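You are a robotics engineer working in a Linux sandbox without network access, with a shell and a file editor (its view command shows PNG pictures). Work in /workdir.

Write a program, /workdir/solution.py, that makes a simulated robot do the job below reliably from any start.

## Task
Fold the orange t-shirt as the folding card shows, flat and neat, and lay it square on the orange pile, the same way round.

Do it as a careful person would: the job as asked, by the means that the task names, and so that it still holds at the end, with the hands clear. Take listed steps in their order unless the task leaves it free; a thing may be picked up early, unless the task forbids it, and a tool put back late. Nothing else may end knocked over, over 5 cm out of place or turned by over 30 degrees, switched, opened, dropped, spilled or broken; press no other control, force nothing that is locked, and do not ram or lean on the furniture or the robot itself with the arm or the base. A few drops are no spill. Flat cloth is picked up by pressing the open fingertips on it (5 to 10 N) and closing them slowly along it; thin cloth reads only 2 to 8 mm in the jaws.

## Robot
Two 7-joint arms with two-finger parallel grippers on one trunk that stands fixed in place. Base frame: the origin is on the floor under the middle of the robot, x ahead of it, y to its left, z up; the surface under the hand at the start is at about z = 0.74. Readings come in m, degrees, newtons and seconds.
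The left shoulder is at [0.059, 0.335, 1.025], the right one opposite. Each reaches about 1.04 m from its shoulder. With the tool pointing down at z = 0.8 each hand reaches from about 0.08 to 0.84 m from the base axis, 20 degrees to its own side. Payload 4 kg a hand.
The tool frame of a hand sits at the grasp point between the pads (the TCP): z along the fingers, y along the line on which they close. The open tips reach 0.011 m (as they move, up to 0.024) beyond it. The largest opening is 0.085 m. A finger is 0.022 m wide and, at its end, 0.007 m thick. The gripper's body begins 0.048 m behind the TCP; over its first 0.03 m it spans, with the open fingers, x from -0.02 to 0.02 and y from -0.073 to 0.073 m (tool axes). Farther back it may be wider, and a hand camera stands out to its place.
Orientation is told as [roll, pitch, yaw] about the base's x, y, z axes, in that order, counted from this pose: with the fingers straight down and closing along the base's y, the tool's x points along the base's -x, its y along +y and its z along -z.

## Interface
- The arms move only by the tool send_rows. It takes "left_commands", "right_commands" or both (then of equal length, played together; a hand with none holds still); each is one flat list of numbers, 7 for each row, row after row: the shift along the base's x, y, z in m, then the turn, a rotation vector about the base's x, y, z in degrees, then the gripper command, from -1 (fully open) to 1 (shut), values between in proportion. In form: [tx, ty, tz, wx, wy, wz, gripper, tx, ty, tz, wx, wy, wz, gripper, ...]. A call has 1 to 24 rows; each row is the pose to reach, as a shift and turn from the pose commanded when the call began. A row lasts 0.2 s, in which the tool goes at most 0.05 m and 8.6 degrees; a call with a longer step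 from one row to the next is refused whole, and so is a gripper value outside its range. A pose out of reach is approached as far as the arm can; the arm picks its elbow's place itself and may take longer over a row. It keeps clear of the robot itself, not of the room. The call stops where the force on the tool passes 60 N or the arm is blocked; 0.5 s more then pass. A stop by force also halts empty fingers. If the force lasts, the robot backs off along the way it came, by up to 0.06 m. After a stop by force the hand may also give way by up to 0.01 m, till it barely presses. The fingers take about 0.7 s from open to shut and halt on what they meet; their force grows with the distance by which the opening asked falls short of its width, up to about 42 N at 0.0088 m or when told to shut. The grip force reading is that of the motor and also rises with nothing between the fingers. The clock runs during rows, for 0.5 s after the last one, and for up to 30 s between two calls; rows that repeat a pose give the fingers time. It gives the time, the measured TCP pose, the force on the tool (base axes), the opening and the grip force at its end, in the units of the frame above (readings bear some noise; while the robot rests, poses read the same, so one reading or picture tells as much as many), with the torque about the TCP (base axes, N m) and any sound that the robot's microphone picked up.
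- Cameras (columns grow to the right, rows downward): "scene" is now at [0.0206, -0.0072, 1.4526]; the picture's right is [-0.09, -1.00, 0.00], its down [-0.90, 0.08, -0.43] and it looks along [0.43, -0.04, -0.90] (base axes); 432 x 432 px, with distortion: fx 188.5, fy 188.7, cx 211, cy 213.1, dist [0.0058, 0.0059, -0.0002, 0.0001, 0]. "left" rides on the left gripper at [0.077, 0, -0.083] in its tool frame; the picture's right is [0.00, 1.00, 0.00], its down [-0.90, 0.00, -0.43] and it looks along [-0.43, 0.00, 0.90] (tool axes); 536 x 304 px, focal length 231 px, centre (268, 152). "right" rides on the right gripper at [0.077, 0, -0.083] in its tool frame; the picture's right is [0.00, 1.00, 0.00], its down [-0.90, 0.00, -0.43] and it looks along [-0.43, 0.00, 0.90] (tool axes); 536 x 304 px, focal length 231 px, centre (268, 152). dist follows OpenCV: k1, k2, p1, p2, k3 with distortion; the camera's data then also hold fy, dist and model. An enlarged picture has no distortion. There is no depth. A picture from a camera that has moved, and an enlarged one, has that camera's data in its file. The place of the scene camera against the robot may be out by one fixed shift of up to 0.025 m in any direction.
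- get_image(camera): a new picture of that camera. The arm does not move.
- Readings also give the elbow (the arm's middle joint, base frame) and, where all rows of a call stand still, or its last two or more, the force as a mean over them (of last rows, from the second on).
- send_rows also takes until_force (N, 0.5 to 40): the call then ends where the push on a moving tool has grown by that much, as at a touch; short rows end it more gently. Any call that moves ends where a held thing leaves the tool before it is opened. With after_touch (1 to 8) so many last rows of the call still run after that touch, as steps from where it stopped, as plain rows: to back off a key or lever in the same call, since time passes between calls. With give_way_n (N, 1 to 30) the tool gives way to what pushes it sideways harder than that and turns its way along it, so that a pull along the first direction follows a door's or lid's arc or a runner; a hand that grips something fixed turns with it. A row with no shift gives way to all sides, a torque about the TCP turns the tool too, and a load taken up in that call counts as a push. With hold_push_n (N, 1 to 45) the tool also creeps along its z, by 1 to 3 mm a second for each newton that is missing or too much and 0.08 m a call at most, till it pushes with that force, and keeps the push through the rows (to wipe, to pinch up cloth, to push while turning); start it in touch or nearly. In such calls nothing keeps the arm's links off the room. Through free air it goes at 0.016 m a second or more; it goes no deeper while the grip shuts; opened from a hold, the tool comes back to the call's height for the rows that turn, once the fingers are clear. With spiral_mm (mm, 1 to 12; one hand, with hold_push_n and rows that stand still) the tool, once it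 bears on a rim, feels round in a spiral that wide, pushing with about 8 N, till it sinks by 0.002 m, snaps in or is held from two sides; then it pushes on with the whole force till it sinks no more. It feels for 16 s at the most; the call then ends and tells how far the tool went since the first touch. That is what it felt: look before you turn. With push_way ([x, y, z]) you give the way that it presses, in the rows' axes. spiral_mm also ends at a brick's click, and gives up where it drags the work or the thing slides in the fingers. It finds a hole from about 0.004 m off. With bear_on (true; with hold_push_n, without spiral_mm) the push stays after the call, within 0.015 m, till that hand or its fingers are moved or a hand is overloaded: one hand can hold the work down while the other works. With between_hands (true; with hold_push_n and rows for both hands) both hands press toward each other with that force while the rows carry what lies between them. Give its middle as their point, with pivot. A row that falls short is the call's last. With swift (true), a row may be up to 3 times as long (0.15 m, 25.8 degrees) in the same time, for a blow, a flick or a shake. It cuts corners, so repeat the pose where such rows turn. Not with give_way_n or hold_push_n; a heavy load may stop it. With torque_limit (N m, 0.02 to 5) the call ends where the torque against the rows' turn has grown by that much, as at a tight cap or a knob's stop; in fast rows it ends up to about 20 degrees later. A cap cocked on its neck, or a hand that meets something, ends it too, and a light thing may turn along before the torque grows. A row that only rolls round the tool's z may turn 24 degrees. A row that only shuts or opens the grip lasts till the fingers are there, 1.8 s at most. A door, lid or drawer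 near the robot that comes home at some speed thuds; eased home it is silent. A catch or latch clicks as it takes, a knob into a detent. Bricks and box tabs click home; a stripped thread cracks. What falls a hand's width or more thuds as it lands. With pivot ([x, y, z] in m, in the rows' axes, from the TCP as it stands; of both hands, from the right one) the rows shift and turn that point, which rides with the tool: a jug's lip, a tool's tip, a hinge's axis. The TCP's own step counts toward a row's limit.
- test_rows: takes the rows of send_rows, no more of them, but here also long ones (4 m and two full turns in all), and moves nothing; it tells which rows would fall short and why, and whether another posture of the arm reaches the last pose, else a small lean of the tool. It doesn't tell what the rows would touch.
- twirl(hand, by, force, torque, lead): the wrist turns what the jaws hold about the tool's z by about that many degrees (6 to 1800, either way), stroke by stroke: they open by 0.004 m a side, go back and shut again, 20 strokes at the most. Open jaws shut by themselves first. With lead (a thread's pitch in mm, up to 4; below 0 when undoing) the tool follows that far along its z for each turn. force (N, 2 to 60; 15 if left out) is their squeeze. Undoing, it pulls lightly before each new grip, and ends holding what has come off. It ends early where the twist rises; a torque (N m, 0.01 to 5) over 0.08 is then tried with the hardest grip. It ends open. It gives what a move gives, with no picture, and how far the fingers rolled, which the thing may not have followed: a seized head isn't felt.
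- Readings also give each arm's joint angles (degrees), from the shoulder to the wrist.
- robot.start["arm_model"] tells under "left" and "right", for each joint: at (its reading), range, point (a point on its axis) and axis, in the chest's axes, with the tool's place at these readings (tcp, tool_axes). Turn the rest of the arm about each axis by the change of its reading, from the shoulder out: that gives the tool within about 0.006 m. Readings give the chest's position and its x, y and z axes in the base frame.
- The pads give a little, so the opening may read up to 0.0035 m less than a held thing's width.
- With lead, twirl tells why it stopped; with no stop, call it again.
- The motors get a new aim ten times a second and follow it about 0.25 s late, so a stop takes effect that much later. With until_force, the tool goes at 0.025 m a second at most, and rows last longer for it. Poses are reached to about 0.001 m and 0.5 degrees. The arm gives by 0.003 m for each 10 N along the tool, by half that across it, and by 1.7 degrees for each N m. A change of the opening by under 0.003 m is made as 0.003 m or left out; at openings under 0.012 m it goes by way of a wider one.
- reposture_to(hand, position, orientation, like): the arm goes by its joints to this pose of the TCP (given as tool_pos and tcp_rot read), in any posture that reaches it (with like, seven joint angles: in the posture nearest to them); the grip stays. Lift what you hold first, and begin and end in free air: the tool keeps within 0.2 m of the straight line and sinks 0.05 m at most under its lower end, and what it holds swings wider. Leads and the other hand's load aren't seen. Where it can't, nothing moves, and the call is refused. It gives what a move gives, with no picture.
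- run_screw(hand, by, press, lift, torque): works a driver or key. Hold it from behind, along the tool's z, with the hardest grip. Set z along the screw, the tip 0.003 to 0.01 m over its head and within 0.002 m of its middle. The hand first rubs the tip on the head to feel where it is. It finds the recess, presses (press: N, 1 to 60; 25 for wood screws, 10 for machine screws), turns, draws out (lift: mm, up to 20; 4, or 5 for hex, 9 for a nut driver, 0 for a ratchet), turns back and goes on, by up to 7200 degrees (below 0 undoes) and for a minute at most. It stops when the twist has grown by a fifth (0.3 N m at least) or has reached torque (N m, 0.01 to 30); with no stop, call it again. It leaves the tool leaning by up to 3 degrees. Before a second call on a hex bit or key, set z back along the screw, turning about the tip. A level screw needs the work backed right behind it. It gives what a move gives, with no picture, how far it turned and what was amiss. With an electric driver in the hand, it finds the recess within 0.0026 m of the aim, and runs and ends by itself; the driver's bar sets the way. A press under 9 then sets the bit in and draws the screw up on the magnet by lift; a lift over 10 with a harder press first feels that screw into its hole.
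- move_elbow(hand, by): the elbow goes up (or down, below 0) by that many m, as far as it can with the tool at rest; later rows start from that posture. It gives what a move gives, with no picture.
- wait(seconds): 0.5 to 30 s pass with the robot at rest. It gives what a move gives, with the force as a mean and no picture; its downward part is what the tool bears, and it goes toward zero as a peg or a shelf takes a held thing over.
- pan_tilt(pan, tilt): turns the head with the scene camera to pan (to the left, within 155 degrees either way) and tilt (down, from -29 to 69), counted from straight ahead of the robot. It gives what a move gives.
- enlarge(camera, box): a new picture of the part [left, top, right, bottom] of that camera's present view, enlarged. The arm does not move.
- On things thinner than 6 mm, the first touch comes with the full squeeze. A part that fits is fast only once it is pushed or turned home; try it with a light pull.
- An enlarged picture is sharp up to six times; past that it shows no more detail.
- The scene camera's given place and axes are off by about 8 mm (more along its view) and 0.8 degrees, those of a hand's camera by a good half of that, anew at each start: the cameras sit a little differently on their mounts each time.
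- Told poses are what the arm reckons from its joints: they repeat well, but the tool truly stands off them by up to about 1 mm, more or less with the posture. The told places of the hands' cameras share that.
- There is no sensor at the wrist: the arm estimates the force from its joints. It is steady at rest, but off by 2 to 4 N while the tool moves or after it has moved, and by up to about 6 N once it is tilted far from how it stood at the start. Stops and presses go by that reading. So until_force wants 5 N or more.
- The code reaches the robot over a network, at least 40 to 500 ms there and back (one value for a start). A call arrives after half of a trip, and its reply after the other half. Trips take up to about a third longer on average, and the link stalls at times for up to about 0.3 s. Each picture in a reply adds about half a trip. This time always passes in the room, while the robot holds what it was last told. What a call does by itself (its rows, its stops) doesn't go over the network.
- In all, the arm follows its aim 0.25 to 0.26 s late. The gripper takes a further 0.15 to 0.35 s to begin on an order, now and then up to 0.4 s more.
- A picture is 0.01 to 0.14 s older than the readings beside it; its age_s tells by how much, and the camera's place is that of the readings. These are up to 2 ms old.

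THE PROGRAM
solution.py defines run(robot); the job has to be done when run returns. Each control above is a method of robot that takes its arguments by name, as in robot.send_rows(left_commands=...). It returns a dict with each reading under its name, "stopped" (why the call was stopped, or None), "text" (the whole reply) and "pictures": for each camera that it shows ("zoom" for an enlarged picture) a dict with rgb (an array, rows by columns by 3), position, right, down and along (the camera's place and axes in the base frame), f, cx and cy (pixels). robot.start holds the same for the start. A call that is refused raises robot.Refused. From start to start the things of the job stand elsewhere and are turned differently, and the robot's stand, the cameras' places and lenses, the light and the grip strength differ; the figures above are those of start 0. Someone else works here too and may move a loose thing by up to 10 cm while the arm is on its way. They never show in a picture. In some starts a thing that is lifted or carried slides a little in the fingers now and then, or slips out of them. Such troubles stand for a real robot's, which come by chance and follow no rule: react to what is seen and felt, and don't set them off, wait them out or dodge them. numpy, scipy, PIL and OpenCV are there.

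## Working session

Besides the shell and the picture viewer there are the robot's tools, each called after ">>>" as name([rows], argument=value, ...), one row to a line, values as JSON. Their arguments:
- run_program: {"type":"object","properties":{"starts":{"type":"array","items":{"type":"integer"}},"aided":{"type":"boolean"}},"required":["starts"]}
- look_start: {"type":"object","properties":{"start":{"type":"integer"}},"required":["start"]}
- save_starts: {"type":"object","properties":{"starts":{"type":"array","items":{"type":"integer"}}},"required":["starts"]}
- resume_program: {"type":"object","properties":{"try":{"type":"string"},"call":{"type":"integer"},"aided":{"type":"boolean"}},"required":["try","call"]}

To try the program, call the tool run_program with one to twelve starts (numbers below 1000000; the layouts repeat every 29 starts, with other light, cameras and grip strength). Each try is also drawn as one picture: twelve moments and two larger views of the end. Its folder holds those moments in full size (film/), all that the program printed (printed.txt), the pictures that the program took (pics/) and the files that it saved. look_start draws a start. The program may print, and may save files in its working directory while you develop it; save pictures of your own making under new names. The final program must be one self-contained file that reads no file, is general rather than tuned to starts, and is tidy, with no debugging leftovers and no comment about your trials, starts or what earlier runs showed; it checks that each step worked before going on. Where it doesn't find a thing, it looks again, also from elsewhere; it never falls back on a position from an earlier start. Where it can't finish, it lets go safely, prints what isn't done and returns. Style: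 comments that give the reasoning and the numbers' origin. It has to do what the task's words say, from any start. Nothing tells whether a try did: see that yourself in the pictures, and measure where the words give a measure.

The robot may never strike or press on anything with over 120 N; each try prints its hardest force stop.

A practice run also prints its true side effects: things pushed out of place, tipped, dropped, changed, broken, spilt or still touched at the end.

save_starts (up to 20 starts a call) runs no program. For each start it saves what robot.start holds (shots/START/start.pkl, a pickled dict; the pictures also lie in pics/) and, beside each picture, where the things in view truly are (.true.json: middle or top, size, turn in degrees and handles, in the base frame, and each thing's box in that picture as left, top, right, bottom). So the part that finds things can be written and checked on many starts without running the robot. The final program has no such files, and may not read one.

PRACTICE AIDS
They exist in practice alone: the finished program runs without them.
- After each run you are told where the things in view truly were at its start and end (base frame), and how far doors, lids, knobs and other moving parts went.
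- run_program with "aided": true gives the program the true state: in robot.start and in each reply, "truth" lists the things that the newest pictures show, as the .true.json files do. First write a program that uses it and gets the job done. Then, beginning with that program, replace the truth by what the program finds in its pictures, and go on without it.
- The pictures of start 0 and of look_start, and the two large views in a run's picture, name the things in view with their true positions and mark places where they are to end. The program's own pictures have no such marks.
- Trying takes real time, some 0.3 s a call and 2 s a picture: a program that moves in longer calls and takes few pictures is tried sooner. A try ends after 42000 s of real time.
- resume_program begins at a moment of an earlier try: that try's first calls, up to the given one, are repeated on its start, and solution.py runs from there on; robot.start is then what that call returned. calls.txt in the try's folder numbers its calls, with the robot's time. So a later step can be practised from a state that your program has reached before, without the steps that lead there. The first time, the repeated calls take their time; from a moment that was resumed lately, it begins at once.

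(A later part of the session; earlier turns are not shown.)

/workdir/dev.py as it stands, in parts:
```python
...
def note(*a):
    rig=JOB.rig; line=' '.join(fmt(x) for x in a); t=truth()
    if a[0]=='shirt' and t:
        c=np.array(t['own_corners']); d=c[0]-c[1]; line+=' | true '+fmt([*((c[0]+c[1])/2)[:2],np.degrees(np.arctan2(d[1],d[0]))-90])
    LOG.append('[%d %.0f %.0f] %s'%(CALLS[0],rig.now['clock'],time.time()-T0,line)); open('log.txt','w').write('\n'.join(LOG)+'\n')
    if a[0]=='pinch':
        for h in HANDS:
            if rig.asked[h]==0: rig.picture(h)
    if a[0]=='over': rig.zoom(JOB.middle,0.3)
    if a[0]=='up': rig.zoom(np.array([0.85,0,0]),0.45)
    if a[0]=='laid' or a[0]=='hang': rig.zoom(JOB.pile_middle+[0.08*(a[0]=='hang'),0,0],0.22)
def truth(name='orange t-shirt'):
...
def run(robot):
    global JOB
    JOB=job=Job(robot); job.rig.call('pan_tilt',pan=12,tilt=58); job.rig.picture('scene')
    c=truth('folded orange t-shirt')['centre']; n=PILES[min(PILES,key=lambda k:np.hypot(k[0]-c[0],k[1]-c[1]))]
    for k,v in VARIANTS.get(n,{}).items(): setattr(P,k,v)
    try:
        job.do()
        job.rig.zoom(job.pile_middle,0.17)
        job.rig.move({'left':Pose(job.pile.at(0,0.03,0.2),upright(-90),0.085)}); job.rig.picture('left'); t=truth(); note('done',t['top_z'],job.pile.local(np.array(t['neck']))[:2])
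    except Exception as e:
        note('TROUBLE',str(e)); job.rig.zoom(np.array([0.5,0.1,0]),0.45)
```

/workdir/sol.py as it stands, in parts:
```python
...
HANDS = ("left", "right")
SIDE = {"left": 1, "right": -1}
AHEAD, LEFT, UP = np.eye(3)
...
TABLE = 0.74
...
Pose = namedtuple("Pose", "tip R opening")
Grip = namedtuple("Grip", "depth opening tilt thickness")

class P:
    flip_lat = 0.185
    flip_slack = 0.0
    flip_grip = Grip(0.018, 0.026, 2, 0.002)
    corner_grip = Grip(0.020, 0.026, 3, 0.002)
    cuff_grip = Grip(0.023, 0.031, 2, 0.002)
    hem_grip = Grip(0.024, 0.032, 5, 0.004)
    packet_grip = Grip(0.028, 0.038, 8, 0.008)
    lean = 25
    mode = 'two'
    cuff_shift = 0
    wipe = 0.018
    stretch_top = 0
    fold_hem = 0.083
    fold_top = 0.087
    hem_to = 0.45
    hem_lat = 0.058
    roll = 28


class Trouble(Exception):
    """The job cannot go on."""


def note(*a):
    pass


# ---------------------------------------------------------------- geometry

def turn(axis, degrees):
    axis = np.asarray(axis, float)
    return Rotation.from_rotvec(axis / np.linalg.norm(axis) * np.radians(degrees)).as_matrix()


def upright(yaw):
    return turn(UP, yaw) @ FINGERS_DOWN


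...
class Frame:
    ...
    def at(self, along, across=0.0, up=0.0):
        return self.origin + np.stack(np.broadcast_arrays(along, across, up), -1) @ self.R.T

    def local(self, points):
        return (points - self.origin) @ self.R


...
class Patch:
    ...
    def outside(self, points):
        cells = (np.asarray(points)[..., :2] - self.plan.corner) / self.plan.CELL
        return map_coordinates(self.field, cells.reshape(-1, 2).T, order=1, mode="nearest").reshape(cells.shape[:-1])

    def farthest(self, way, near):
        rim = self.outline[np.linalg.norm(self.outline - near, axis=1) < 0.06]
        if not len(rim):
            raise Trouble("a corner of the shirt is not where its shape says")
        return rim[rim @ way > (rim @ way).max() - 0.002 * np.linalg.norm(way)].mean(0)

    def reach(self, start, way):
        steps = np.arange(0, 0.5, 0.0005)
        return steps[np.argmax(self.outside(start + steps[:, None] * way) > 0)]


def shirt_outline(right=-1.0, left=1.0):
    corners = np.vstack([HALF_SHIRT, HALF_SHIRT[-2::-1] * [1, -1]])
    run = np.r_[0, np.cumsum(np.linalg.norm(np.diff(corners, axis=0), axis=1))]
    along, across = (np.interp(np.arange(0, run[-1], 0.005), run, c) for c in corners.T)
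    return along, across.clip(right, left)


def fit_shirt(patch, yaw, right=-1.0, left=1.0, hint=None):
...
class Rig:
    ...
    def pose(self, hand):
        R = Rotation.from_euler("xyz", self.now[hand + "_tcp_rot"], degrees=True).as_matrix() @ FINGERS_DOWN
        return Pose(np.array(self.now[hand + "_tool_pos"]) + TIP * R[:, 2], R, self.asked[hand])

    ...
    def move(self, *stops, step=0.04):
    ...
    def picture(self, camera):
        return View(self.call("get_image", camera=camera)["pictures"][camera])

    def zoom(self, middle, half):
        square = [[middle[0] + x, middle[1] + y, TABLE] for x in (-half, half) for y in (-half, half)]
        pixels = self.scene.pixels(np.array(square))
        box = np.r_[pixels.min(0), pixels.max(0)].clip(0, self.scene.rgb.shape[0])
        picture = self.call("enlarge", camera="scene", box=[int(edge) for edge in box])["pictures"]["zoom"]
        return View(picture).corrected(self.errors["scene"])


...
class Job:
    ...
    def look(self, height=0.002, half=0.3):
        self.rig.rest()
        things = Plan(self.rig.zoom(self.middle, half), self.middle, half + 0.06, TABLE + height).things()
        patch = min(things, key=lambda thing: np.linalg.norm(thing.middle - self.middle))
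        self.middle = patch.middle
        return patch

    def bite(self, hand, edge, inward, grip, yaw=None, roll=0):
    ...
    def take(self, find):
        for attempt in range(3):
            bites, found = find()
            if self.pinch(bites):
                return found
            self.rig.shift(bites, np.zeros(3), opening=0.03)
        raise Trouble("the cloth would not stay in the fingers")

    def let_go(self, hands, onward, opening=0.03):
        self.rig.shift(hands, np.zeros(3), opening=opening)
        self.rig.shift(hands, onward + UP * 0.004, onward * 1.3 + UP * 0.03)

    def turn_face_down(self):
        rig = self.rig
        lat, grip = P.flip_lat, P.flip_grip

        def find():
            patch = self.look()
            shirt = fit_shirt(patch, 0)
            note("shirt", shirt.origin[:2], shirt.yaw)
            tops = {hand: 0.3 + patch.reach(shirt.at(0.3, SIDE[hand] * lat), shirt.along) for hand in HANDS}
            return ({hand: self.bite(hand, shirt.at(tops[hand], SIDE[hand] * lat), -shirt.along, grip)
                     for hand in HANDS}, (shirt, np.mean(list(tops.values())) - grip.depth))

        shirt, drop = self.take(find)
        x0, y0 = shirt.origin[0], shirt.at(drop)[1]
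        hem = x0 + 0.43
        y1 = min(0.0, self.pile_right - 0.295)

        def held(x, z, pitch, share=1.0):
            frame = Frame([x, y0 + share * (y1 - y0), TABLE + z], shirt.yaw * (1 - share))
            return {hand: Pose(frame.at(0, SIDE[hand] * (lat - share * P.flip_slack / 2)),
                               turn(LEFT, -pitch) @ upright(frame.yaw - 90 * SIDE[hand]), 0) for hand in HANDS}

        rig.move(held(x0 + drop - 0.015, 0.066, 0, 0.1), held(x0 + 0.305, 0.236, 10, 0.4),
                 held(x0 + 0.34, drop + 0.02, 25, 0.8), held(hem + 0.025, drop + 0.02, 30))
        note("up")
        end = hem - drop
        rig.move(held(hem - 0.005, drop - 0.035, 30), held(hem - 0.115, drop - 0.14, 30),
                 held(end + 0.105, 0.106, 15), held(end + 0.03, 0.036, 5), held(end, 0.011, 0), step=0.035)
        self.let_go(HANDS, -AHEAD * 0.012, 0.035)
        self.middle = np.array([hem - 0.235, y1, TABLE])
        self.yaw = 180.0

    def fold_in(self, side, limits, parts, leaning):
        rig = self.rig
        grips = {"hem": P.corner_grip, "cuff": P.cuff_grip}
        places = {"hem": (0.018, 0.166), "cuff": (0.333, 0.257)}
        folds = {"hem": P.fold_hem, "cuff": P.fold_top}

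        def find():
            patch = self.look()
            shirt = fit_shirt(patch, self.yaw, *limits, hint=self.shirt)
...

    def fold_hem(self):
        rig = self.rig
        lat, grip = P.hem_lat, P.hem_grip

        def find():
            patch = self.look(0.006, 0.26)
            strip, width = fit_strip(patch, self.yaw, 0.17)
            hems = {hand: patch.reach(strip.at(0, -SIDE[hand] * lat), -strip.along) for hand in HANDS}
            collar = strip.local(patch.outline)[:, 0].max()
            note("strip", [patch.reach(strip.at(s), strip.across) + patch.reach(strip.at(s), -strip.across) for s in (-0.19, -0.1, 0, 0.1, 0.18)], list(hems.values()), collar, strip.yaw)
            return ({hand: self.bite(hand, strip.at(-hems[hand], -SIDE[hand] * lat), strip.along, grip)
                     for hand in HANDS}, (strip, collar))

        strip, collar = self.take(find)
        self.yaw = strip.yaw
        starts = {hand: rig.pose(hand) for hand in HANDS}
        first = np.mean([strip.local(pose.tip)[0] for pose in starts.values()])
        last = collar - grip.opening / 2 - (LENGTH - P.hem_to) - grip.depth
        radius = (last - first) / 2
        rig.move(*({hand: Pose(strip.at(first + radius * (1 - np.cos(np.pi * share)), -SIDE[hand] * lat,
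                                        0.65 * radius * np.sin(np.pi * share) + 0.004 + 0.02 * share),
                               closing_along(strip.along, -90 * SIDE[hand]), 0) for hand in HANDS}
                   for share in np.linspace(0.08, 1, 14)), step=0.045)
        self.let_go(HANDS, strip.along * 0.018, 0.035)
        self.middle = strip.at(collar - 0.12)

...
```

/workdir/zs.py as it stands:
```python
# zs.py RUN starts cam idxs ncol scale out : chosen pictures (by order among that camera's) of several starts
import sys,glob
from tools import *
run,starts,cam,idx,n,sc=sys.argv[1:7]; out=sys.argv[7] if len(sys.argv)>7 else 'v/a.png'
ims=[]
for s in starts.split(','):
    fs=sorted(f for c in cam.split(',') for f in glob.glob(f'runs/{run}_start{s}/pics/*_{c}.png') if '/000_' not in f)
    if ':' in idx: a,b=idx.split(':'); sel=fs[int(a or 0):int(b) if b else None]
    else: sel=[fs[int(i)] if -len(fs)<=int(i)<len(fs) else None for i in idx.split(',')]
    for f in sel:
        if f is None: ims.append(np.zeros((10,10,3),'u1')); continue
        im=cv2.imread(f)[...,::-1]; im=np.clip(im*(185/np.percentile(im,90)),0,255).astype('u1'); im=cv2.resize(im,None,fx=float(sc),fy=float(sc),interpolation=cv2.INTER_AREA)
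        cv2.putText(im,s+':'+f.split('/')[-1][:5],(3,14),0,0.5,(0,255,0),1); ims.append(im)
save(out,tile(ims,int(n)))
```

View /workdir/v/a.png

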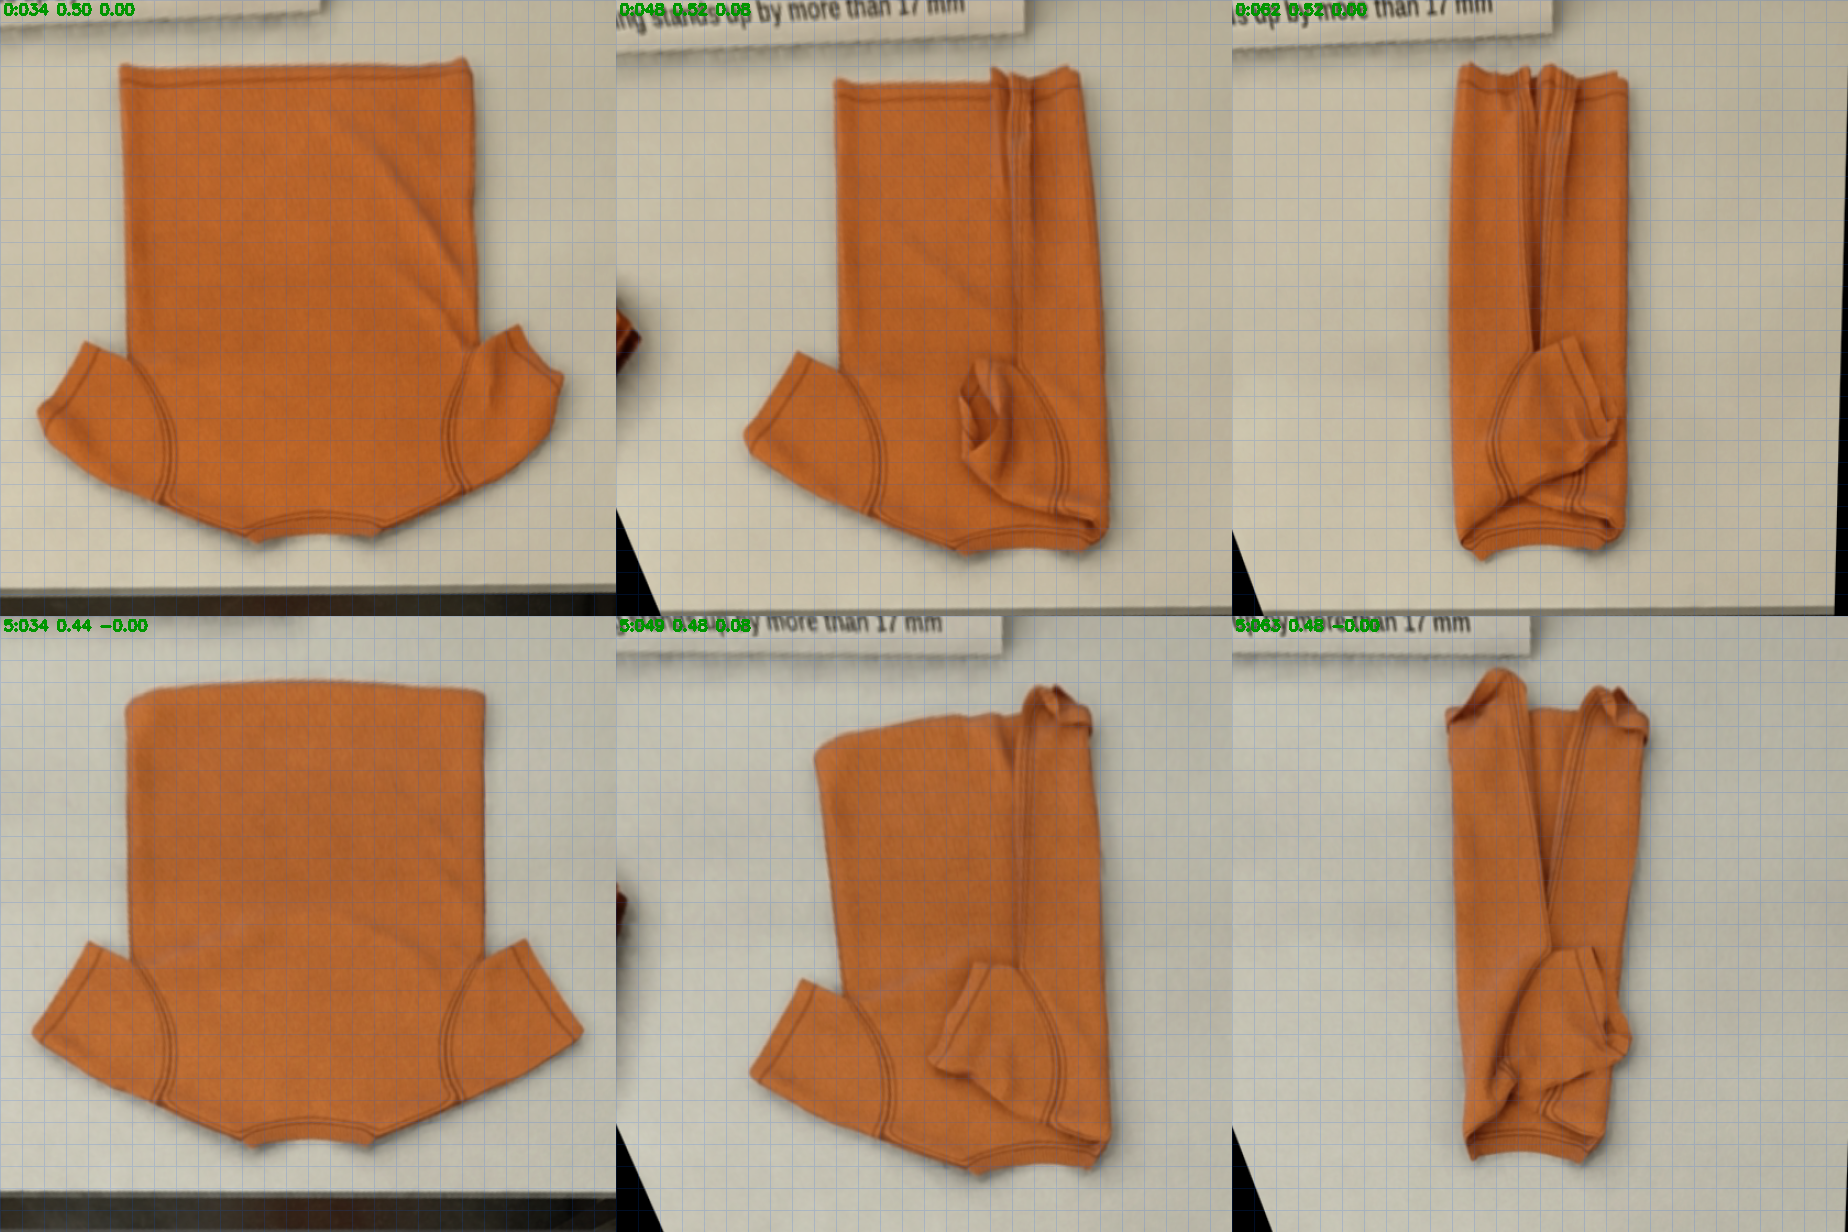

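View /workdir/runs/010_start0/film.png

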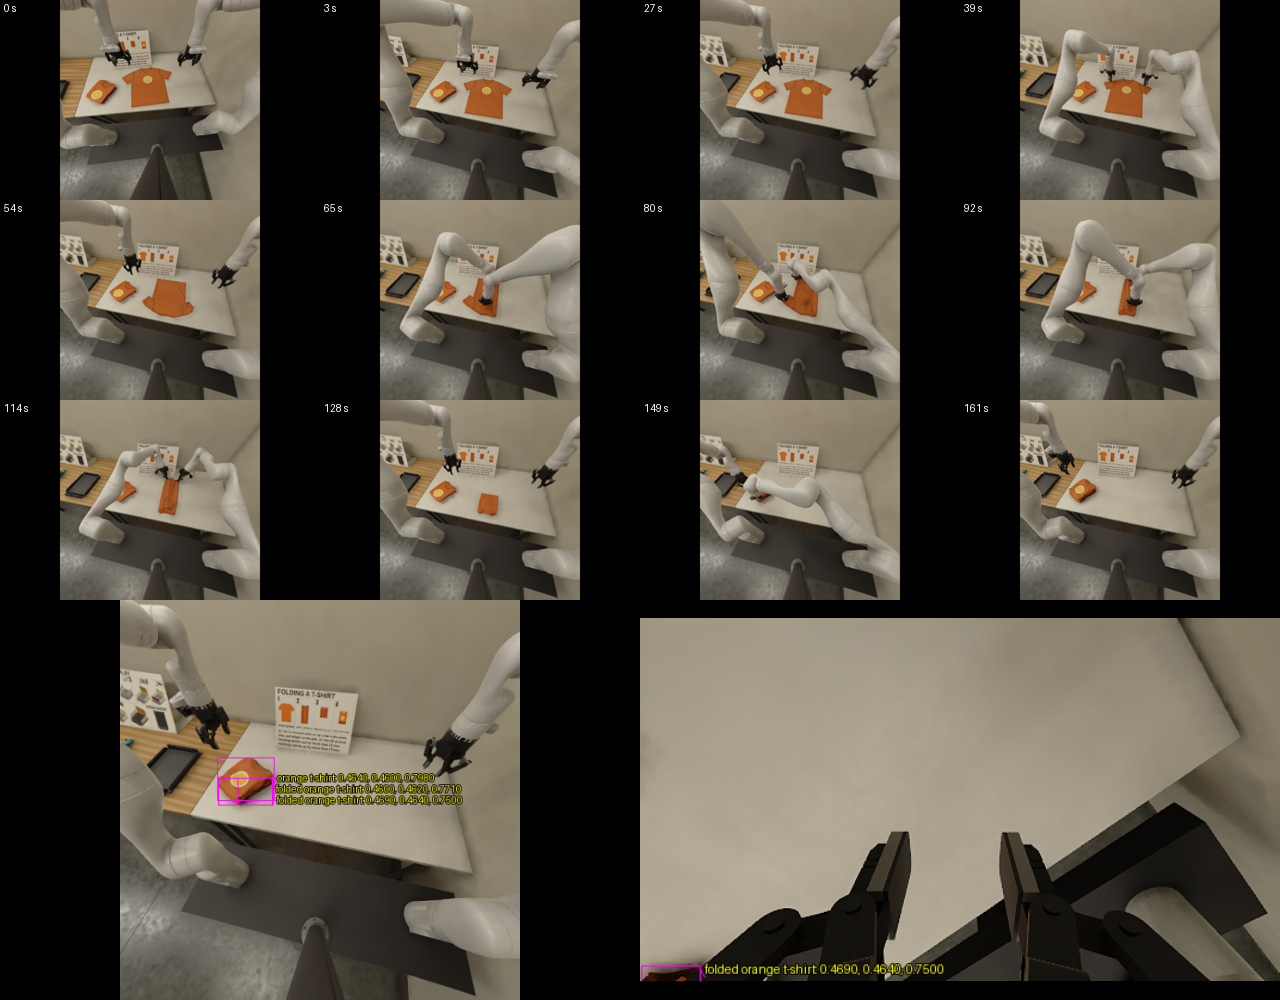

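```bash
cd /workdir && cp sol.py sol_010.py && python3 - <<'E'
import re
s=open('sol.py').read()
a=s.index('    def turn_face_down(self):'); b=s.index('    def fold_hem(self):')
new='''    def turn_face_down(self):
        rig = self.rig
        lat, grip = P.flip_lat, P.flip_grip

        def find():
            patch = self.look()
            shirt = fit_shirt(patch, 0)
            note("shirt", shirt.origin[:2], shirt.yaw)
            tops = {hand: 0.3 + patch.reach(shirt.at(0.3, SIDE[hand] * lat), shirt.along) for hand in HANDS}
            return ({hand: self.bite(hand, shirt.at(tops[hand], SIDE[hand] * lat), -shirt.along, grip, None, P.pinch_roll)
                     for hand in HANDS}, (shirt, np.mean(list(tops.values())) - grip.depth))

        shirt, drop = self.take(find)
        x0, y0 = shirt.origin[0], shirt.at(drop)[1]
        hem = x0 + 0.43
        y1 = min(0.0, self.pile_right - 0.295)

        def held(x, z, pitch, share=1.0, yaw=0, roll=0, slack=0):
            frame = Frame([x, y0 + share * (y1 - y0), TABLE + z], shirt.yaw * (1 - share))
            return {hand: Pose(frame.at(0, side * (lat - share * P.flip_slack / 2 - slack)),
                               turn(AHEAD, side * roll) @ turn(LEFT, -pitch) @ upright(frame.yaw - (90 + yaw) * side), 0)
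                    for hand, side in SIDE.items()}

        yaw = P.flip_yaw
        rig.move(held(x0 + drop - 0.015, 0.066, 0, 0.1, 0, -P.pinch_roll), held(x0 + 0.305, 0.236, 10, 0.4, yaw / 2, -P.pinch_roll / 2),
                 held(x0 + 0.34, drop + 0.04, 25, 0.8, yaw), held(hem + 0.025, drop + 0.045, 30, 1, yaw))
        note("up")
        path = []
        for share in (0.02, 0.08, 0.16, 0.27, 0.4, 0.54, 0.67, 0.8):
            laid = share * drop
            hanging, pull = drop - laid, P.friction * laid
            late = np.clip((share - 0.27) / 0.4, 0, 1)
            path.append(held(hem + 0.015 * (1 - share) - laid - pull * np.arcsinh(hanging / pull),
                             np.hypot(hanging, pull) - pull + 0.008, 30 + (P.end_pitch - 30) * share / 0.8, 1,
                             yaw * (1 - late), P.flip_roll * min(1, share / 0.4)))
        end = hem - drop
        path.append(held(end, 0.013, P.end_pitch, 1, 0, P.flip_roll))
        if P.wiggle:
            path += [held(end + 0.008, 0.016, P.end_pitch, slack=P.wiggle), held(end, 0.013, P.end_pitch)]
        rig.move(*path, step=P.flip_step)
        note("down")
        self.let_go(HANDS, -AHEAD * 0.012, 0.035)
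        self.middle = np.array([hem - 0.235, y1, TABLE])
        self.yaw = 180.0

    def fold_in(self, side, limits):
        rig = self.rig
        own, other = HANDS[::-side]
        grips = {other: P.corner_grip, own: P.cuff_grip}
        spare = {other: P.spare_hem, own: P.spare_top}

        def find():
            patch = self.look()
            shirt = fit_shirt(patch, self.yaw, *limits, hint=self.shirt)
            out = side * shirt.across
            misfit = patch.outside(shirt.at(*shirt_outline(*limits)))
            corner = shirt.local(patch.farthest(out - shirt.along, shirt.at(0, side * 0.166)))[0] + P.corner_in
            edges = {other: shirt.at(corner, side * (0.12 + patch.reach(shirt.at(corner + 0.005, side * 0.12), out))),
                     own: patch.farthest(out + 0.3 * shirt.along, shirt.at(0.33, side * 0.25)) - P.cuff_in * shirt.along}
            note("side", shirt.origin[:2], shirt.yaw, "fit", np.percentile(np.abs(misfit), [50, 90, 100]) * 1000, "at", *[shirt.local(e)[:2] for e in edges.values()])
            note("folds", [patch.reach(shirt.at(s), -out) for s in (0.04, 0.12, 0.22, 0.33, 0.39)], "/", [patch.reach(shirt.at(s), out) for s in (0.04, 0.12, 0.22)])
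            if misfit[np.abs(shirt_outline()[1]) < 0.06].max() > 0.03:
                raise Trouble("the collar lies folded over")
            return {hand: self.bite(hand, edges[hand], -out, grips[hand], 180, -20 * (hand == other))
                    for hand in HANDS}, (shirt, edges)

        shirt, edges = self.take(find)
        self.shirt, self.yaw = shirt, shirt.yaw
        starts = {hand: rig.pose(hand) for hand in HANDS}
        path = []
        for share in np.linspace(0.1, 1, 12):
            path.append({})
            for hand, start in starts.items():
                radius = side * shirt.local(edges[hand])[1] - grips[hand].depth - 0.092 - spare[hand] / 2
                tip = start.tip - side * shirt.across * radius * (1 - np.cos(np.pi * share))
                tip[2] = TABLE + P.arc * radius * np.sin(np.pi * share) + 0.002 + 0.012 * share
                lean = share * (P.lean if hand == other else P.own_lean)
                path[-1][hand] = Pose(tip, turn(shirt.along, side * lean) @ start.R, 0)
        rig.move(*path)
        note("over")
        self.let_go(HANDS, -side * shirt.across * P.wipe)
        self.middle = shirt.at(0.235)

    def fold_sides(self):
        self.shirt = None
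        self.fold_in(1, [-1, 1])
        self.fold_in(-1, [-1, 0.09])

'''
s=s[:a]+new+s[b:]
a=s.index('class P:'); b=s.index('class Trouble')
s=s[:a]+'''class P:
    flip_lat = 0.18
    flip_slack = -0.004
    flip_grip = Grip(0.017, 0.025, 2, 0.002)
    pinch_roll = 0
    flip_roll = 0
    flip_yaw = 0
    friction = 0.4
    end_pitch = 0
    wiggle = 0
    flip_step = 0.035
    corner_grip = Grip(0.021, 0.026, 3, 0.002)
    cuff_grip = Grip(0.024, 0.030, 3, 0.002)
    hem_grip = Grip(0.027, 0.031, 7, 0.004)
    packet_grip = Grip(0.028, 0.038, 8, 0.008)
    corner_in = 0.018
    cuff_in = 0.004
    lean = 25
    own_lean = 0
    arc = 0.7
    wipe = 0.018
    spare_hem = 0.02
    spare_top = 0.02
    hem_to = 0.45
    hem_lat = 0.058
    roll = 28
    stop = None


'''+s[b:]
open('sol.py','w').write(s)
d=open('dev.py').read()
d=d.replace("""    if a[0]=='over': rig.zoom(JOB.middle,0.3)""","""    if a[0]=='over': rig.zoom(JOB.middle,0.3)
    if a[0]=='down': rig.picture('left'); rig.picture('right')
    if a[0]==P.stop: raise Trouble('stop')""")
d=d.replace("""note('TROUBLE',str(e)); job.rig.zoom(np.array([0.5,0.1,0]),0.45)""","""note('TROUBLE',str(e))
        if str(e)!='stop': job.rig.zoom(np.array([0.5,0.1,0]),0.45)""")
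open('dev.py','w').write(d)
E
cat > var.py <<'E'
P.stop='strip'
R40=dict(pinch_roll=20,flip_roll=17)
VARIANTS={0:dict(),9:dict(flip_lat=0.188,arc=0.9),18:dict(flip_lat=0.197,friction=0.6),26:dict(flip_roll=17,arc=0.5),
 5:dict(R40),16:dict(flip_lat=0.175,flip_yaw=35,arc=0.9),12:dict(R40,flip_lat=0.175,flip_yaw=35,own_lean=15),28:dict(R40,flip_lat=0.188,friction=0.25,wipe=0.01),
 3:dict(wiggle=0.025,arc=0.9),20:dict(R40,flip_lat=0.165,flip_yaw=35,wiggle=0.025),1:dict(flip_lat=0.197,flip_roll=17,end_pitch=35,flip_step=0.048,own_lean=15),7:dict(flip_lat=0.188,flip_roll=17,end_pitch=25,flip_yaw=20,arc=0.9)}
E
cat sol.py dev.py var.py > solution.py; python3 fake.py 0 9 18 26 5 16 12 28 3 20 1 7 2>&1 | cut -c1-330
```

```text
0 miny -0.344 gap 0.150 j7 149 t 62 pinches 3 (3, 2) 
9 miny -0.344 gap 0.118 j7 147 t 62 pinches 3 (3, 2) 
18 miny -0.345 gap 0.168 j7 143 t 61 pinches 3 (3, 2) 
26 miny -0.346 gap 0.169 j7 162 t 61 pinches 3 (3, 2) 
5 miny -0.345 gap 0.169 j7 163 t 62 pinches 3 (3, 2) 
16 miny -0.344 gap 0.164 j7 152 t 62 pinches 3 (3, 2) 
12 miny -0.346 gap 0.126 j7 165 t 62 pinches 3 (3, 2) 
28 miny -0.343 gap 0.161 j7 158 t 62 pinches 3 (3, 2) 
3 miny -0.351 gap 0.170 j7 149 t 62 pinches 3 (3, 3) 
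20 miny -0.348 gap 0.139 j7 170 t 67 pinches 3 (3, 2) 
1 miny -0.371 gap 0.028 j7 175 t 70 pinches 3 (0, 7) (1, True, (1, 0), [[-0.05, 0.01, 1.27], [0.12, 0.07, 1.01], [0.24, 0.13, 0.84]], [[-0.02, 0.01, 1.26], [0.14, -0.07, 1.0], [0.25, -0.18, 0.84]]) l@1:0.142 q[ 111   54   47  141   14    6 -175] r@1:0.071 q[ 104   56   44  141   16   11 -175]
7 miny -0.340 gap 0.062 j7 175 t 62 pinches 3 (3, 2) (1, True, (0, 0), [[0.08, 0.03, 1.32], [0.21, 0.1, 1.04], [0.3, 0.16, 0.85]], [[0.08, -0.03, 1.32], [0.21, -0.1, 1.04], [0.3, -0.16, 0.85]]) l@1:0.057 q[  87   45   43  140   35    2 -175] r@1:0.008 q[  87   45   43  140   35    2 -175]
```

```bash
cd /workdir && sed -i "s/1:dict(flip_lat=0.197,flip_roll=17,end_pitch=35,flip_step=0.048,own_lean=15)/1:dict(flip_lat=0.197,flip_roll=17,flip_step=0.046,flip_grip=Grip(0.013,0.02,3,0.002),own_lean=15)/; s/flip_roll=17,end_pitch=25,flip_yaw=20/flip_roll=17,end_pitch=-20,flip_yaw=20/" var.py && cat sol.py dev.py var.py > solution.py; python3 fake.py 1 7 2>&1 | cut -c1-330
```

```text
1 miny -0.371 gap 0.128 j7 162 t 61 pinches 3 (0, 7) 
7 miny -0.336 gap 0.135 j7 151 t 56 pinches 3 (3, 2) 
```

>>> run_program(starts=[0,9,18,26,5,16,12,28,3,20,1,7], aided=true)

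```text
start 0: the program ran to its end; ended at 103 s after 53 calls; force stops 0; side effects: none; picture: runs/011_start0/film.png
truly, at the start (base frame, m): orange t-shirt middle [0.521, 0.037, 0.742], its own corners (two of the hem, then the upper outer ends) [[0.282, 0.193, 0.742], [0.298, -0.14, 0.742], [0.648, -0.209, 0.743], [0.623, 0.294, 0.742]], the middle of its top edge [0.724, 0.047, 0.742], 100% lying open; folded orange t-shirt middle [0.463, 0.46, 0.771], turned -121.0 degrees; folded orange t-shirt middle [0.471, 0.463, 0.75], turned -123.0 degrees; folding card middle [0.845, 0.199, 0.873], turned -87.0 degrees
truly, at the end (base frame, m): orange t-shirt middle [0.495, -0.003, 0.747], its own corners (two of the hem, then the upper outer ends) [[0.721, 0.056, 0.753], [0.701, -0.079, 0.767], [0.378, -0.046, 0.76], [0.385, 0.01, 0.759]], the middle of its top edge [0.302, -0.002, 0.742], 57% lying open; folded orange t-shirt middle [0.463, 0.46, 0.771], turned -121.0 degrees; folded orange t-shirt middle [0.471, 0.463, 0.75], turned -123.0 degrees; folding card middle [0.845, 0.199, 0.873], turned -87.0 degrees

start 9: the program ran to its end; ended at 113 s after 53 calls; force stops 0; side effects: none; picture: runs/011_start9/film.png
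truly, at the start (base frame, m): orange t-shirt middle [0.519, -0.02, 0.742], its own corners (two of the hem, then the upper outer ends) [[0.273, 0.124, 0.742], [0.304, -0.208, 0.742], [0.657, -0.261, 0.743], [0.61, 0.241, 0.743]], the middle of its top edge [0.721, -0.002, 0.742], 100% lying open; folded orange t-shirt middle [0.459, 0.366, 0.771], turned -81.0 degrees; folded orange t-shirt middle [0.47, 0.377, 0.75], turned -84.0 degrees; folding card middle [0.836, 0.286, 0.873], turned -85.0 degrees
truly, at the end (base frame, m): orange t-shirt middle [0.489, -0.044, 0.747], its own corners (two of the hem, then the upper outer ends) [[0.72, 0.003, 0.751], [0.703, -0.114, 0.757], [0.374, -0.014, 0.754], [0.386, -0.067, 0.765]], the middle of its top edge [0.294, -0.027, 0.742], 56% lying open; folded orange t-shirt middle [0.459, 0.366, 0.771], turned -81.0 degrees; folded orange t-shirt middle [0.47, 0.377, 0.75], turned -84.0 degrees; folding card middle [0.836, 0.286, 0.873], turned -85.0 degrees

start 18: the program ran to its end; ended at 57 s after 31 calls; force stops 0; side effects: none; picture: runs/011_start18/film.png
truly, at the start (base frame, m): orange t-shirt middle [0.479, -0.015, 0.742], its own corners (two of the hem, then the upper outer ends) [[0.24, 0.141, 0.742], [0.255, -0.191, 0.742], [0.605, -0.261, 0.743], [0.582, 0.243, 0.743]], the middle of its top edge [0.682, -0.005, 0.742], 100% lying open; folded orange t-shirt middle [0.461, 0.437, 0.771], turned -79.0 degrees; folded orange t-shirt middle [0.472, 0.449, 0.75], turned -82.0 degrees; folding card middle [0.78, 0.261, 0.873], turned -90.0 degrees
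truly, at the end (base frame, m): orange t-shirt middle [0.446, -0.002, 0.745], its own corners (two of the hem, then the upper outer ends) [[0.669, 0.161, 0.742], [0.669, -0.165, 0.742], [0.325, -0.237, 0.753], [0.332, 0.241, 0.748]], the middle of its top edge [0.369, -0.005, 0.746], 88% lying open; folded orange t-shirt middle [0.461, 0.437, 0.771], turned -79.0 degrees; folded orange t-shirt middle [0.472, 0.449, 0.75], turned -82.0 degrees; folding card middle [0.78, 0.261, 0.873], turned -90.0 degrees

start 26: the program ran to its end; ended at 127 s after 54 calls; force stops 0; side effects: none; picture: runs/011_start26/film.png
truly, at the start (base frame, m): orange t-shirt middle [0.472, -0.085, 0.742], its own corners (two of the hem, then the upper outer ends) [[0.229, 0.064, 0.742], [0.253, -0.268, 0.742], [0.604, -0.329, 0.743], [0.568, 0.175, 0.742]], the middle of its top edge [0.674, -0.071, 0.742], 100% lying open; folding card middle [0.791, 0.133, 0.873], turned -92.0 degrees; folded orange t-shirt middle [0.508, 0.43, 0.771], turned -75.0 degrees; folded orange t-shirt middle [0.518, 0.442, 0.75], turned -77.0 degrees
truly, at the end (base frame, m): orange t-shirt middle [0.45, -0.012, 0.747], its own corners (two of the hem, then the upper outer ends) [[0.674, 0.033, 0.76], [0.67, -0.069, 0.752], [0.352, -0.041, 0.754], [0.333, 0.008, 0.768]], the middle of its top edge [0.257, -0.006, 0.742], 56% lying open; folded orange t-shirt middle [0.508, 0.43, 0.771], turned -75.0 degrees; folded orange t-shirt middle [0.518, 0.442, 0.75], turned -77.0 degrees; folding card middle [0.791, 0.133, 0.873], turned -92.0 degrees

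start 5: the program ran to its end; ended at 114 s after 54 calls; force stops 0; side effects: none; picture: runs/011_start5/film.png
truly, at the start (base frame, m): orange t-shirt middle [0.476, -0.013, 0.742], its own corners (two of the hem, then the upper outer ends) [[0.235, 0.14, 0.742], [0.255, -0.192, 0.742], [0.605, -0.258, 0.743], [0.576, 0.246, 0.743]], the middle of its top edge [0.679, -0.001, 0.742], 100% lying open; folded orange t-shirt middle [0.432, 0.456, 0.771], turned -100.0 degrees; folded orange t-shirt middle [0.442, 0.454, 0.75], turned -103.0 degrees; folding card middle [0.811, 0.218, 0.873], turned -90.0 degrees
truly, at the end (base frame, m): orange t-shirt middle [0.451, -0.003, 0.746], its own corners (two of the hem, then the upper outer ends) [[0.677, 0.047, 0.751], [0.675, -0.064, 0.751], [0.34, 0.025, 0.752], [0.346, -0.036, 0.756]], the middle of its top edge [0.255, 0.003, 0.742], 56% lying open; folded orange t-shirt middle [0.432, 0.456, 0.771], turned -100.0 degrees; folded orange t-shirt middle [0.442, 0.454, 0.75], turned -103.0 degrees; folding card middle [0.811, 0.218, 0.873], turned -90.0 degrees

start 16: the program ran to its end; ended at 117 s after 52 calls; force stops 0; side effects: none; picture: runs/011_start16/film.png
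truly, at the start (base frame, m): orange t-shirt middle [0.507, 0.052, 0.742], its own corners (two of the hem, then the upper outer ends) [[0.27, 0.211, 0.742], [0.281, -0.121, 0.742], [0.63, -0.196, 0.743], [0.614, 0.308, 0.743]], the middle of its top edge [0.71, 0.059, 0.742], 100% lying open; folded orange t-shirt middle [0.529, 0.531, 0.771], turned -75.0 degrees; folding card middle [0.845, 0.225, 0.873], turned -92.0 degrees; folded orange t-shirt middle [0.538, 0.543, 0.75], turned -77.0 degrees
truly, at the end (base frame, m): orange t-shirt middle [0.481, -0.006, 0.747], its own corners (two of the hem, then the upper outer ends) [[0.709, 0.053, 0.752], [0.704, -0.057, 0.754], [0.37, -0.042, 0.76], [0.376, 0.009, 0.76]], the middle of its top edge [0.288, -0.003, 0.742], 57% lying open; folded orange t-shirt middle [0.529, 0.531, 0.771], turned -75.0 degrees; folded orange t-shirt middle [0.538, 0.543, 0.75], turned -77.0 degrees; folding card middle [0.845, 0.225, 0.873], turned -92.0 degrees

start 12: the program ran to its end; ended at 132 s after 64 calls; force stops 0; side effects: none; picture: runs/011_start12/film.png
truly, at the start (base frame, m): orange t-shirt middle [0.472, 0.021, 0.742], its own corners (two of the hem, then the upper outer ends) [[0.227, 0.166, 0.742], [0.256, -0.165, 0.742], [0.608, -0.221, 0.743], [0.564, 0.282, 0.743]], the middle of its top edge [0.674, 0.038, 0.742], 100% lying open; folded orange t-shirt middle [0.521, 0.421, 0.771], turned -100.0 degrees; folded orange t-shirt middle [0.531, 0.419, 0.75], turned -103.0 degrees; folding card middle [0.789, 0.285, 0.873], turned -94.0 degrees
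truly, at the end (base frame, m): orange t-shirt middle [0.461, -0.005, 0.747], its own corners (two of the hem, then the upper outer ends) [[0.664, 0.069, 0.776], [0.671, -0.036, 0.755], [0.344, -0.071, 0.76], [0.363, -0.033, 0.756]], the middle of its top edge [0.277, 0.003, 0.742], 56% lying open; folded orange t-shirt middle [0.521, 0.421, 0.771], turned -100.0 degrees; folded orange t-shirt middle [0.531, 0.419, 0.75], turned -103.0 degrees; folding card middle [0.789, 0.285, 0.873], turned -94.0 degrees

start 28: the program ran to its end; ended at 52 s after 39 calls; force stops 0; side effects: child tee is still touched; picture: runs/011_start28/film.png
truly, at the start (base frame, m): orange t-shirt middle [0.503, 0.036, 0.742], its own corners (two of the hem, then the upper outer ends) [[0.27, 0.201, 0.742], [0.273, -0.132, 0.742], [0.619, -0.215, 0.743], [0.615, 0.289, 0.743]], the middle of its top edge [0.706, 0.038, 0.742], 100% lying open; folded orange t-shirt middle [0.446, 0.49, 0.771], turned -113.0 degrees; folded orange t-shirt middle [0.455, 0.494, 0.75], turned -115.0 degrees; folding card middle [0.833, 0.234, 0.873], turned -90.0 degrees
truly, at the end (base frame, m): orange t-shirt middle [0.521, 0.038, 0.742], its own corners (two of the hem, then the upper outer ends) [[0.292, 0.203, 0.742], [0.293, -0.13, 0.742], [0.635, -0.21, 0.743], [0.63, 0.287, 0.742]], the middle of its top edge [0.72, 0.039, 0.742], 100% lying open; folding card middle [0.833, 0.234, 0.873], turned -90.0 degrees; folded orange t-shirt middle [0.455, 0.494, 0.75], turned -115.0 degrees; folded orange t-shirt middle [0.446, 0.49, 0.771], turned -113.0 degrees

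start 3: the program ran to its end; ended at 109 s after 55 calls; force stops 0; side effects: none; picture: runs/011_start3/film.png
truly, at the start (base frame, m): orange t-shirt middle [0.45, -0.003, 0.742], its own corners (two of the hem, then the upper outer ends) [[0.216, 0.16, 0.742], [0.222, -0.173, 0.742], [0.569, -0.253, 0.743], [0.56, 0.252, 0.743]], the middle of its top edge [0.653, 0.001, 0.742], 100% lying open; folded orange t-shirt middle [0.368, 0.358, 0.771], turned -98.0 degrees; folded orange t-shirt middle [0.378, 0.354, 0.75], turned -100.0 degrees; folding card middle [0.792, 0.228, 0.873], turned -86.0 degrees
truly, at the end (base frame, m): orange t-shirt middle [0.418, -0.056, 0.747], its own corners (two of the hem, then the upper outer ends) [[0.645, -0.015, 0.752], [0.636, -0.114, 0.754], [0.309, -0.071, 0.759], [0.308, -0.046, 0.772]], the middle of its top edge [0.223, -0.047, 0.742], 58% lying open; folded orange t-shirt middle [0.368, 0.358, 0.771], turned -98.0 degrees; folded orange t-shirt middle [0.378, 0.354, 0.75], turned -100.0 degrees; folding card middle [0.792, 0.228, 0.873], turned -86.0 degrees

start 20: the program ran to its end; ended at 76 s after 39 calls; force stops 0; side effects: child tee is still touched; picture: runs/011_start20/film.png
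truly, at the start (base frame, m): orange t-shirt middle [0.451, 0.002, 0.742], its own corners (two of the hem, then the upper outer ends) [[0.208, 0.15, 0.742], [0.233, -0.182, 0.742], [0.585, -0.241, 0.743], [0.547, 0.262, 0.743]], the middle of its top edge [0.653, 0.017, 0.742], 100% lying open; folded orange t-shirt middle [0.354, 0.429, 0.771], turned -99.0 degrees; folding card middle [0.796, 0.186, 0.873], turned -91.0 degrees; folded orange t-shirt middle [0.364, 0.426, 0.75], turned -102.0 degrees
truly, at the end (base frame, m): orange t-shirt middle [0.476, 0.004, 0.742], its own corners (two of the hem, then the upper outer ends) [[0.236, 0.154, 0.742], [0.258, -0.178, 0.742], [0.609, -0.236, 0.744], [0.571, 0.26, 0.742]], the middle of its top edge [0.673, 0.017, 0.742], 100% lying open; folding card middle [0.796, 0.186, 0.873], turned -91.0 degrees; folded orange t-shirt middle [0.364, 0.426, 0.75], turned -102.0 degrees; folded orange t-shirt middle [0.354, 0.429, 0.771], turned -99.0 degrees

start 1: the program ran to its end; ended at 56 s after 33 calls; force stops 0; side effects: none; picture: runs/011_start1/film.png
truly, at the start (base frame, m): orange t-shirt middle [0.46, -0.145, 0.742], its own corners (two of the hem, then the upper outer ends) [[0.211, -0.007, 0.742], [0.25, -0.338, 0.742], [0.604, -0.382, 0.743], [0.545, 0.119, 0.743]], the middle of its top edge [0.662, -0.121, 0.742], 100% lying open; folding card middle [0.793, 0.041, 0.873], turned -90.0 degrees; folded orange t-shirt middle [0.509, 0.36, 0.771], turned -90.0 degrees; folded orange t-shirt middle [0.519, 0.363, 0.75], turned -92.0 degrees
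truly, at the end (base frame, m): orange t-shirt middle [0.528, -0.216, 0.753], its own corners (two of the hem, then the upper outer ends) [[0.497, -0.175, 0.742], [0.656, -0.212, 0.784], [0.328, -0.265, 0.741], [0.694, -0.206, 0.742]], the middle of its top edge [0.473, -0.157, 0.753], 34% lying open; folded orange t-shirt middle [0.509, 0.36, 0.771], turned -90.0 degrees; folded orange t-shirt middle [0.519, 0.363, 0.75], turned -92.0 degrees; folding card middle [0.793, 0.041, 0.873], turned -90.0 degrees

start 7: the program ran to its end; ended at 108 s after 52 calls; force stops 0; side effects: none; picture: runs/011_start7/film.png
truly, at the start (base frame, m): orange t-shirt middle [0.514, -0.027, 0.742], its own corners (two of the hem, then the upper outer ends) [[0.265, 0.112, 0.742], [0.303, -0.219, 0.742], [0.657, -0.265, 0.743], [0.599, 0.237, 0.743]], the middle of its top edge [0.716, -0.004, 0.742], 100% lying open; folded orange t-shirt middle [0.53, 0.421, 0.771], turned -88.0 degrees; folded orange t-shirt middle [0.541, 0.426, 0.75], turned -90.0 degrees; folding card middle [0.848, 0.186, 0.873], turned -91.0 degrees
truly, at the end (base frame, m): orange t-shirt middle [0.485, 0.004, 0.747], its own corners (two of the hem, then the upper outer ends) [[0.712, 0.053, 0.755], [0.701, -0.071, 0.754], [0.385, 0.04, 0.75], [0.379, -0.002, 0.762]], the middle of its top edge [0.292, 0.016, 0.742], 56% lying open; folded orange t-shirt middle [0.53, 0.421, 0.771], turned -88.0 degrees; folded orange t-shirt middle [0.541, 0.426, 0.75], turned -90.0 degrees; folding card middle [0.848, 0.186, 0.873], turned -91.0 degrees
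```

```bash
cd /workdir && cat > lg.sh <<'E'
# lg.sh RUN pattern starts...
r=$1; p=$2; shift; shift; for s in "$@"; do echo "== $s"; grep -E "$p" runs/${r}_start$s/log.txt | sed -E 's/^\[([0-9]+) [0-9]+ [0-9]+\]/\1/; s/0\.([0-9]{3})/\1/g' | cut -c1-150; done
E
bash lg.sh 011 'pinch|side|folds|strip|TROU' 0 9 18 26 5 16 12 28 3 20 1 7; python3 zs.py 011 0,9,18,26,5,16,12,3,1,7 zoom 5 4 0.95
```

```text
== 0
19 pinch 2.3 2.1
30 side 725 007 181.0 fit 6.7 24.2 40.2 at 031 154 341 219
30 folds 166 166 162 213 162 / 153 154 158
33 pinch 3.2 3.9
42 side 733 005 183.4 fit 6.7 18.0 27.7 at 022 -164 342 -230
42 folds 089 106 104 100 095 / 164 167 168
45 pinch 3.9 2.8
53 strip 183 210 209 201 183 214 199 219 181.4
53 TROUBLE stop
== 9
19 pinch 2.8 2.8
30 side 721 -042 180.5 fit 5.2 10.4 26.5 at 024 159 338 237
30 folds 163 164 164 228 157 / 159 161 162
33 pinch 1.9 5.6
42 side 725 -052 180.5 fit 4.9 8.7 20.3 at 023 -167 337 -237
42 folds 095 099 098 100 098 / 167 167 168
45 pinch 4.3 1.9
53 strip 193 200 196 194 189 221 208 228 176.9
53 TROUBLE stop
== 18
19 pinch 1.9 4.1
30 side 672 -001 179.8 fit 4.9 68.9 90.1 at 018 163 338 239
30 folds 162 163 163 245 000 / 164 165 165
30 TROUBLE the collar lies folded over
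== 26
19 pinch 2.4 2.0
32 side 677 002 181.1 fit 3.8 14.9 43.3 at 024 164 344 225
32 folds 164 164 165 215 166 / 164 163 162
35 pinch 2.4 2.0
43 side 683 -012 181.0 fit 5.0 13.4 33.4 at 022 -166 348 -223
43 folds 092 100 101 103 103 / 166 166 168
46 pinch 4.8 2.0
54 strip 188 200 202 203 199 218 212 221 180.3
54 TROUBLE stop
== 5
19 pinch 1.5 3.2
32 side 678 -004 179.7 fit 4.1 10.5 23.8 at 022 163 343 237
32 folds 162 163 165 250 165 / 163 163 163
35 pinch 2.8 5.2
43 side 682 -005 181.6 fit 4.4 11.0 12.2 at 024 -167 327 -258
43 folds 102 102 101 100 096 / 166 166 167
46 pinch 4.8 2.4
54 strip 190 200 202 202 196 215 215 226 179.1
54 TROUBLE stop
== 16
19 pinch 2.1 2.3
30 side 714 008 182.1 fit 5.3 24.2 43.3 at 023 161 348 215
30 folds 163 165 166 222 172 / 161 159 156
33 pinch 2.9 2.9
41 side 718 -002 181.5 fit 4.9 11.0 32.5 at 020 -165 345 -224
41 folds 091 097 100 101 098 / 165 167 167
44 pinch 5.7 2.1
52 strip 195 201 200 199 191 216 211 225 181.0
52 TROUBLE stop
== 12
19 pinch 1.1 2.0
27 pinch 2.0 1.5
40 side 682 023 185.2 fit 9.9 25.1 50.4 at 026 167 347 207
40 folds 154 161 167 248 139 / 167 160 154
43 pinch 4.0 3.5
52 side 684 003 182.8 fit 10.0 18.6 28.5 at 036 -164 319 -258
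52 folds 085 096 104 108 106 / 164 167 169
55 pinch 3.3 4.0
64 strip 180 195 208 213 208 235 208 210 182.2
64 TROUBLE stop
== 28
19 pinch 000 700
27 pinch 000 000
35 pinch 000 000
38 TROUBLE the cloth would not stay in the fingers
== 3
19 pinch 2.6 3.6
30 side 652 -051 179.7 fit 4.1 16.6 30.5 at 025 163 342 227
30 folds 164 164 164 224 165 / 162 162 159
33 pinch 3.3 6.3
43 side 654 -061 179.6 fit 4.6 13.1 23.8 at 024 -166 340 -233
43 folds 102 103 103 101 097 / 166 168 168
46 pinch 5.0 2.0
55 strip 193 200 201 198 189 220 216 223 178.5
55 TROUBLE stop
== 20
19 pinch 000 1.5
27 pinch 000 1.5
35 pinch 000 1.5
38 TROUBLE the cloth would not stay in the fingers
== 1
19 pinch 1.3 2.3
32 TROUBLE a corner of the shirt is not where its shape says
== 7
19 pinch 2.1 1.5
30 side 718 011 182.1 fit 4.7 15.3 27.2 at 025 159 336 235
30 folds 164 165 167 228 164 / 160 157 154
33 pinch 2.4 3.3
41 side 723 002 181.8 fit 6.3 13.5 21.9 at 023 -167 344 -236
41 folds 099 104 103 103 099 / 166 167 169
44 pinch 4.8 2.4
52 strip 203 207 202 197 188 214 205 223 178.8
52 TROUBLE stop
```

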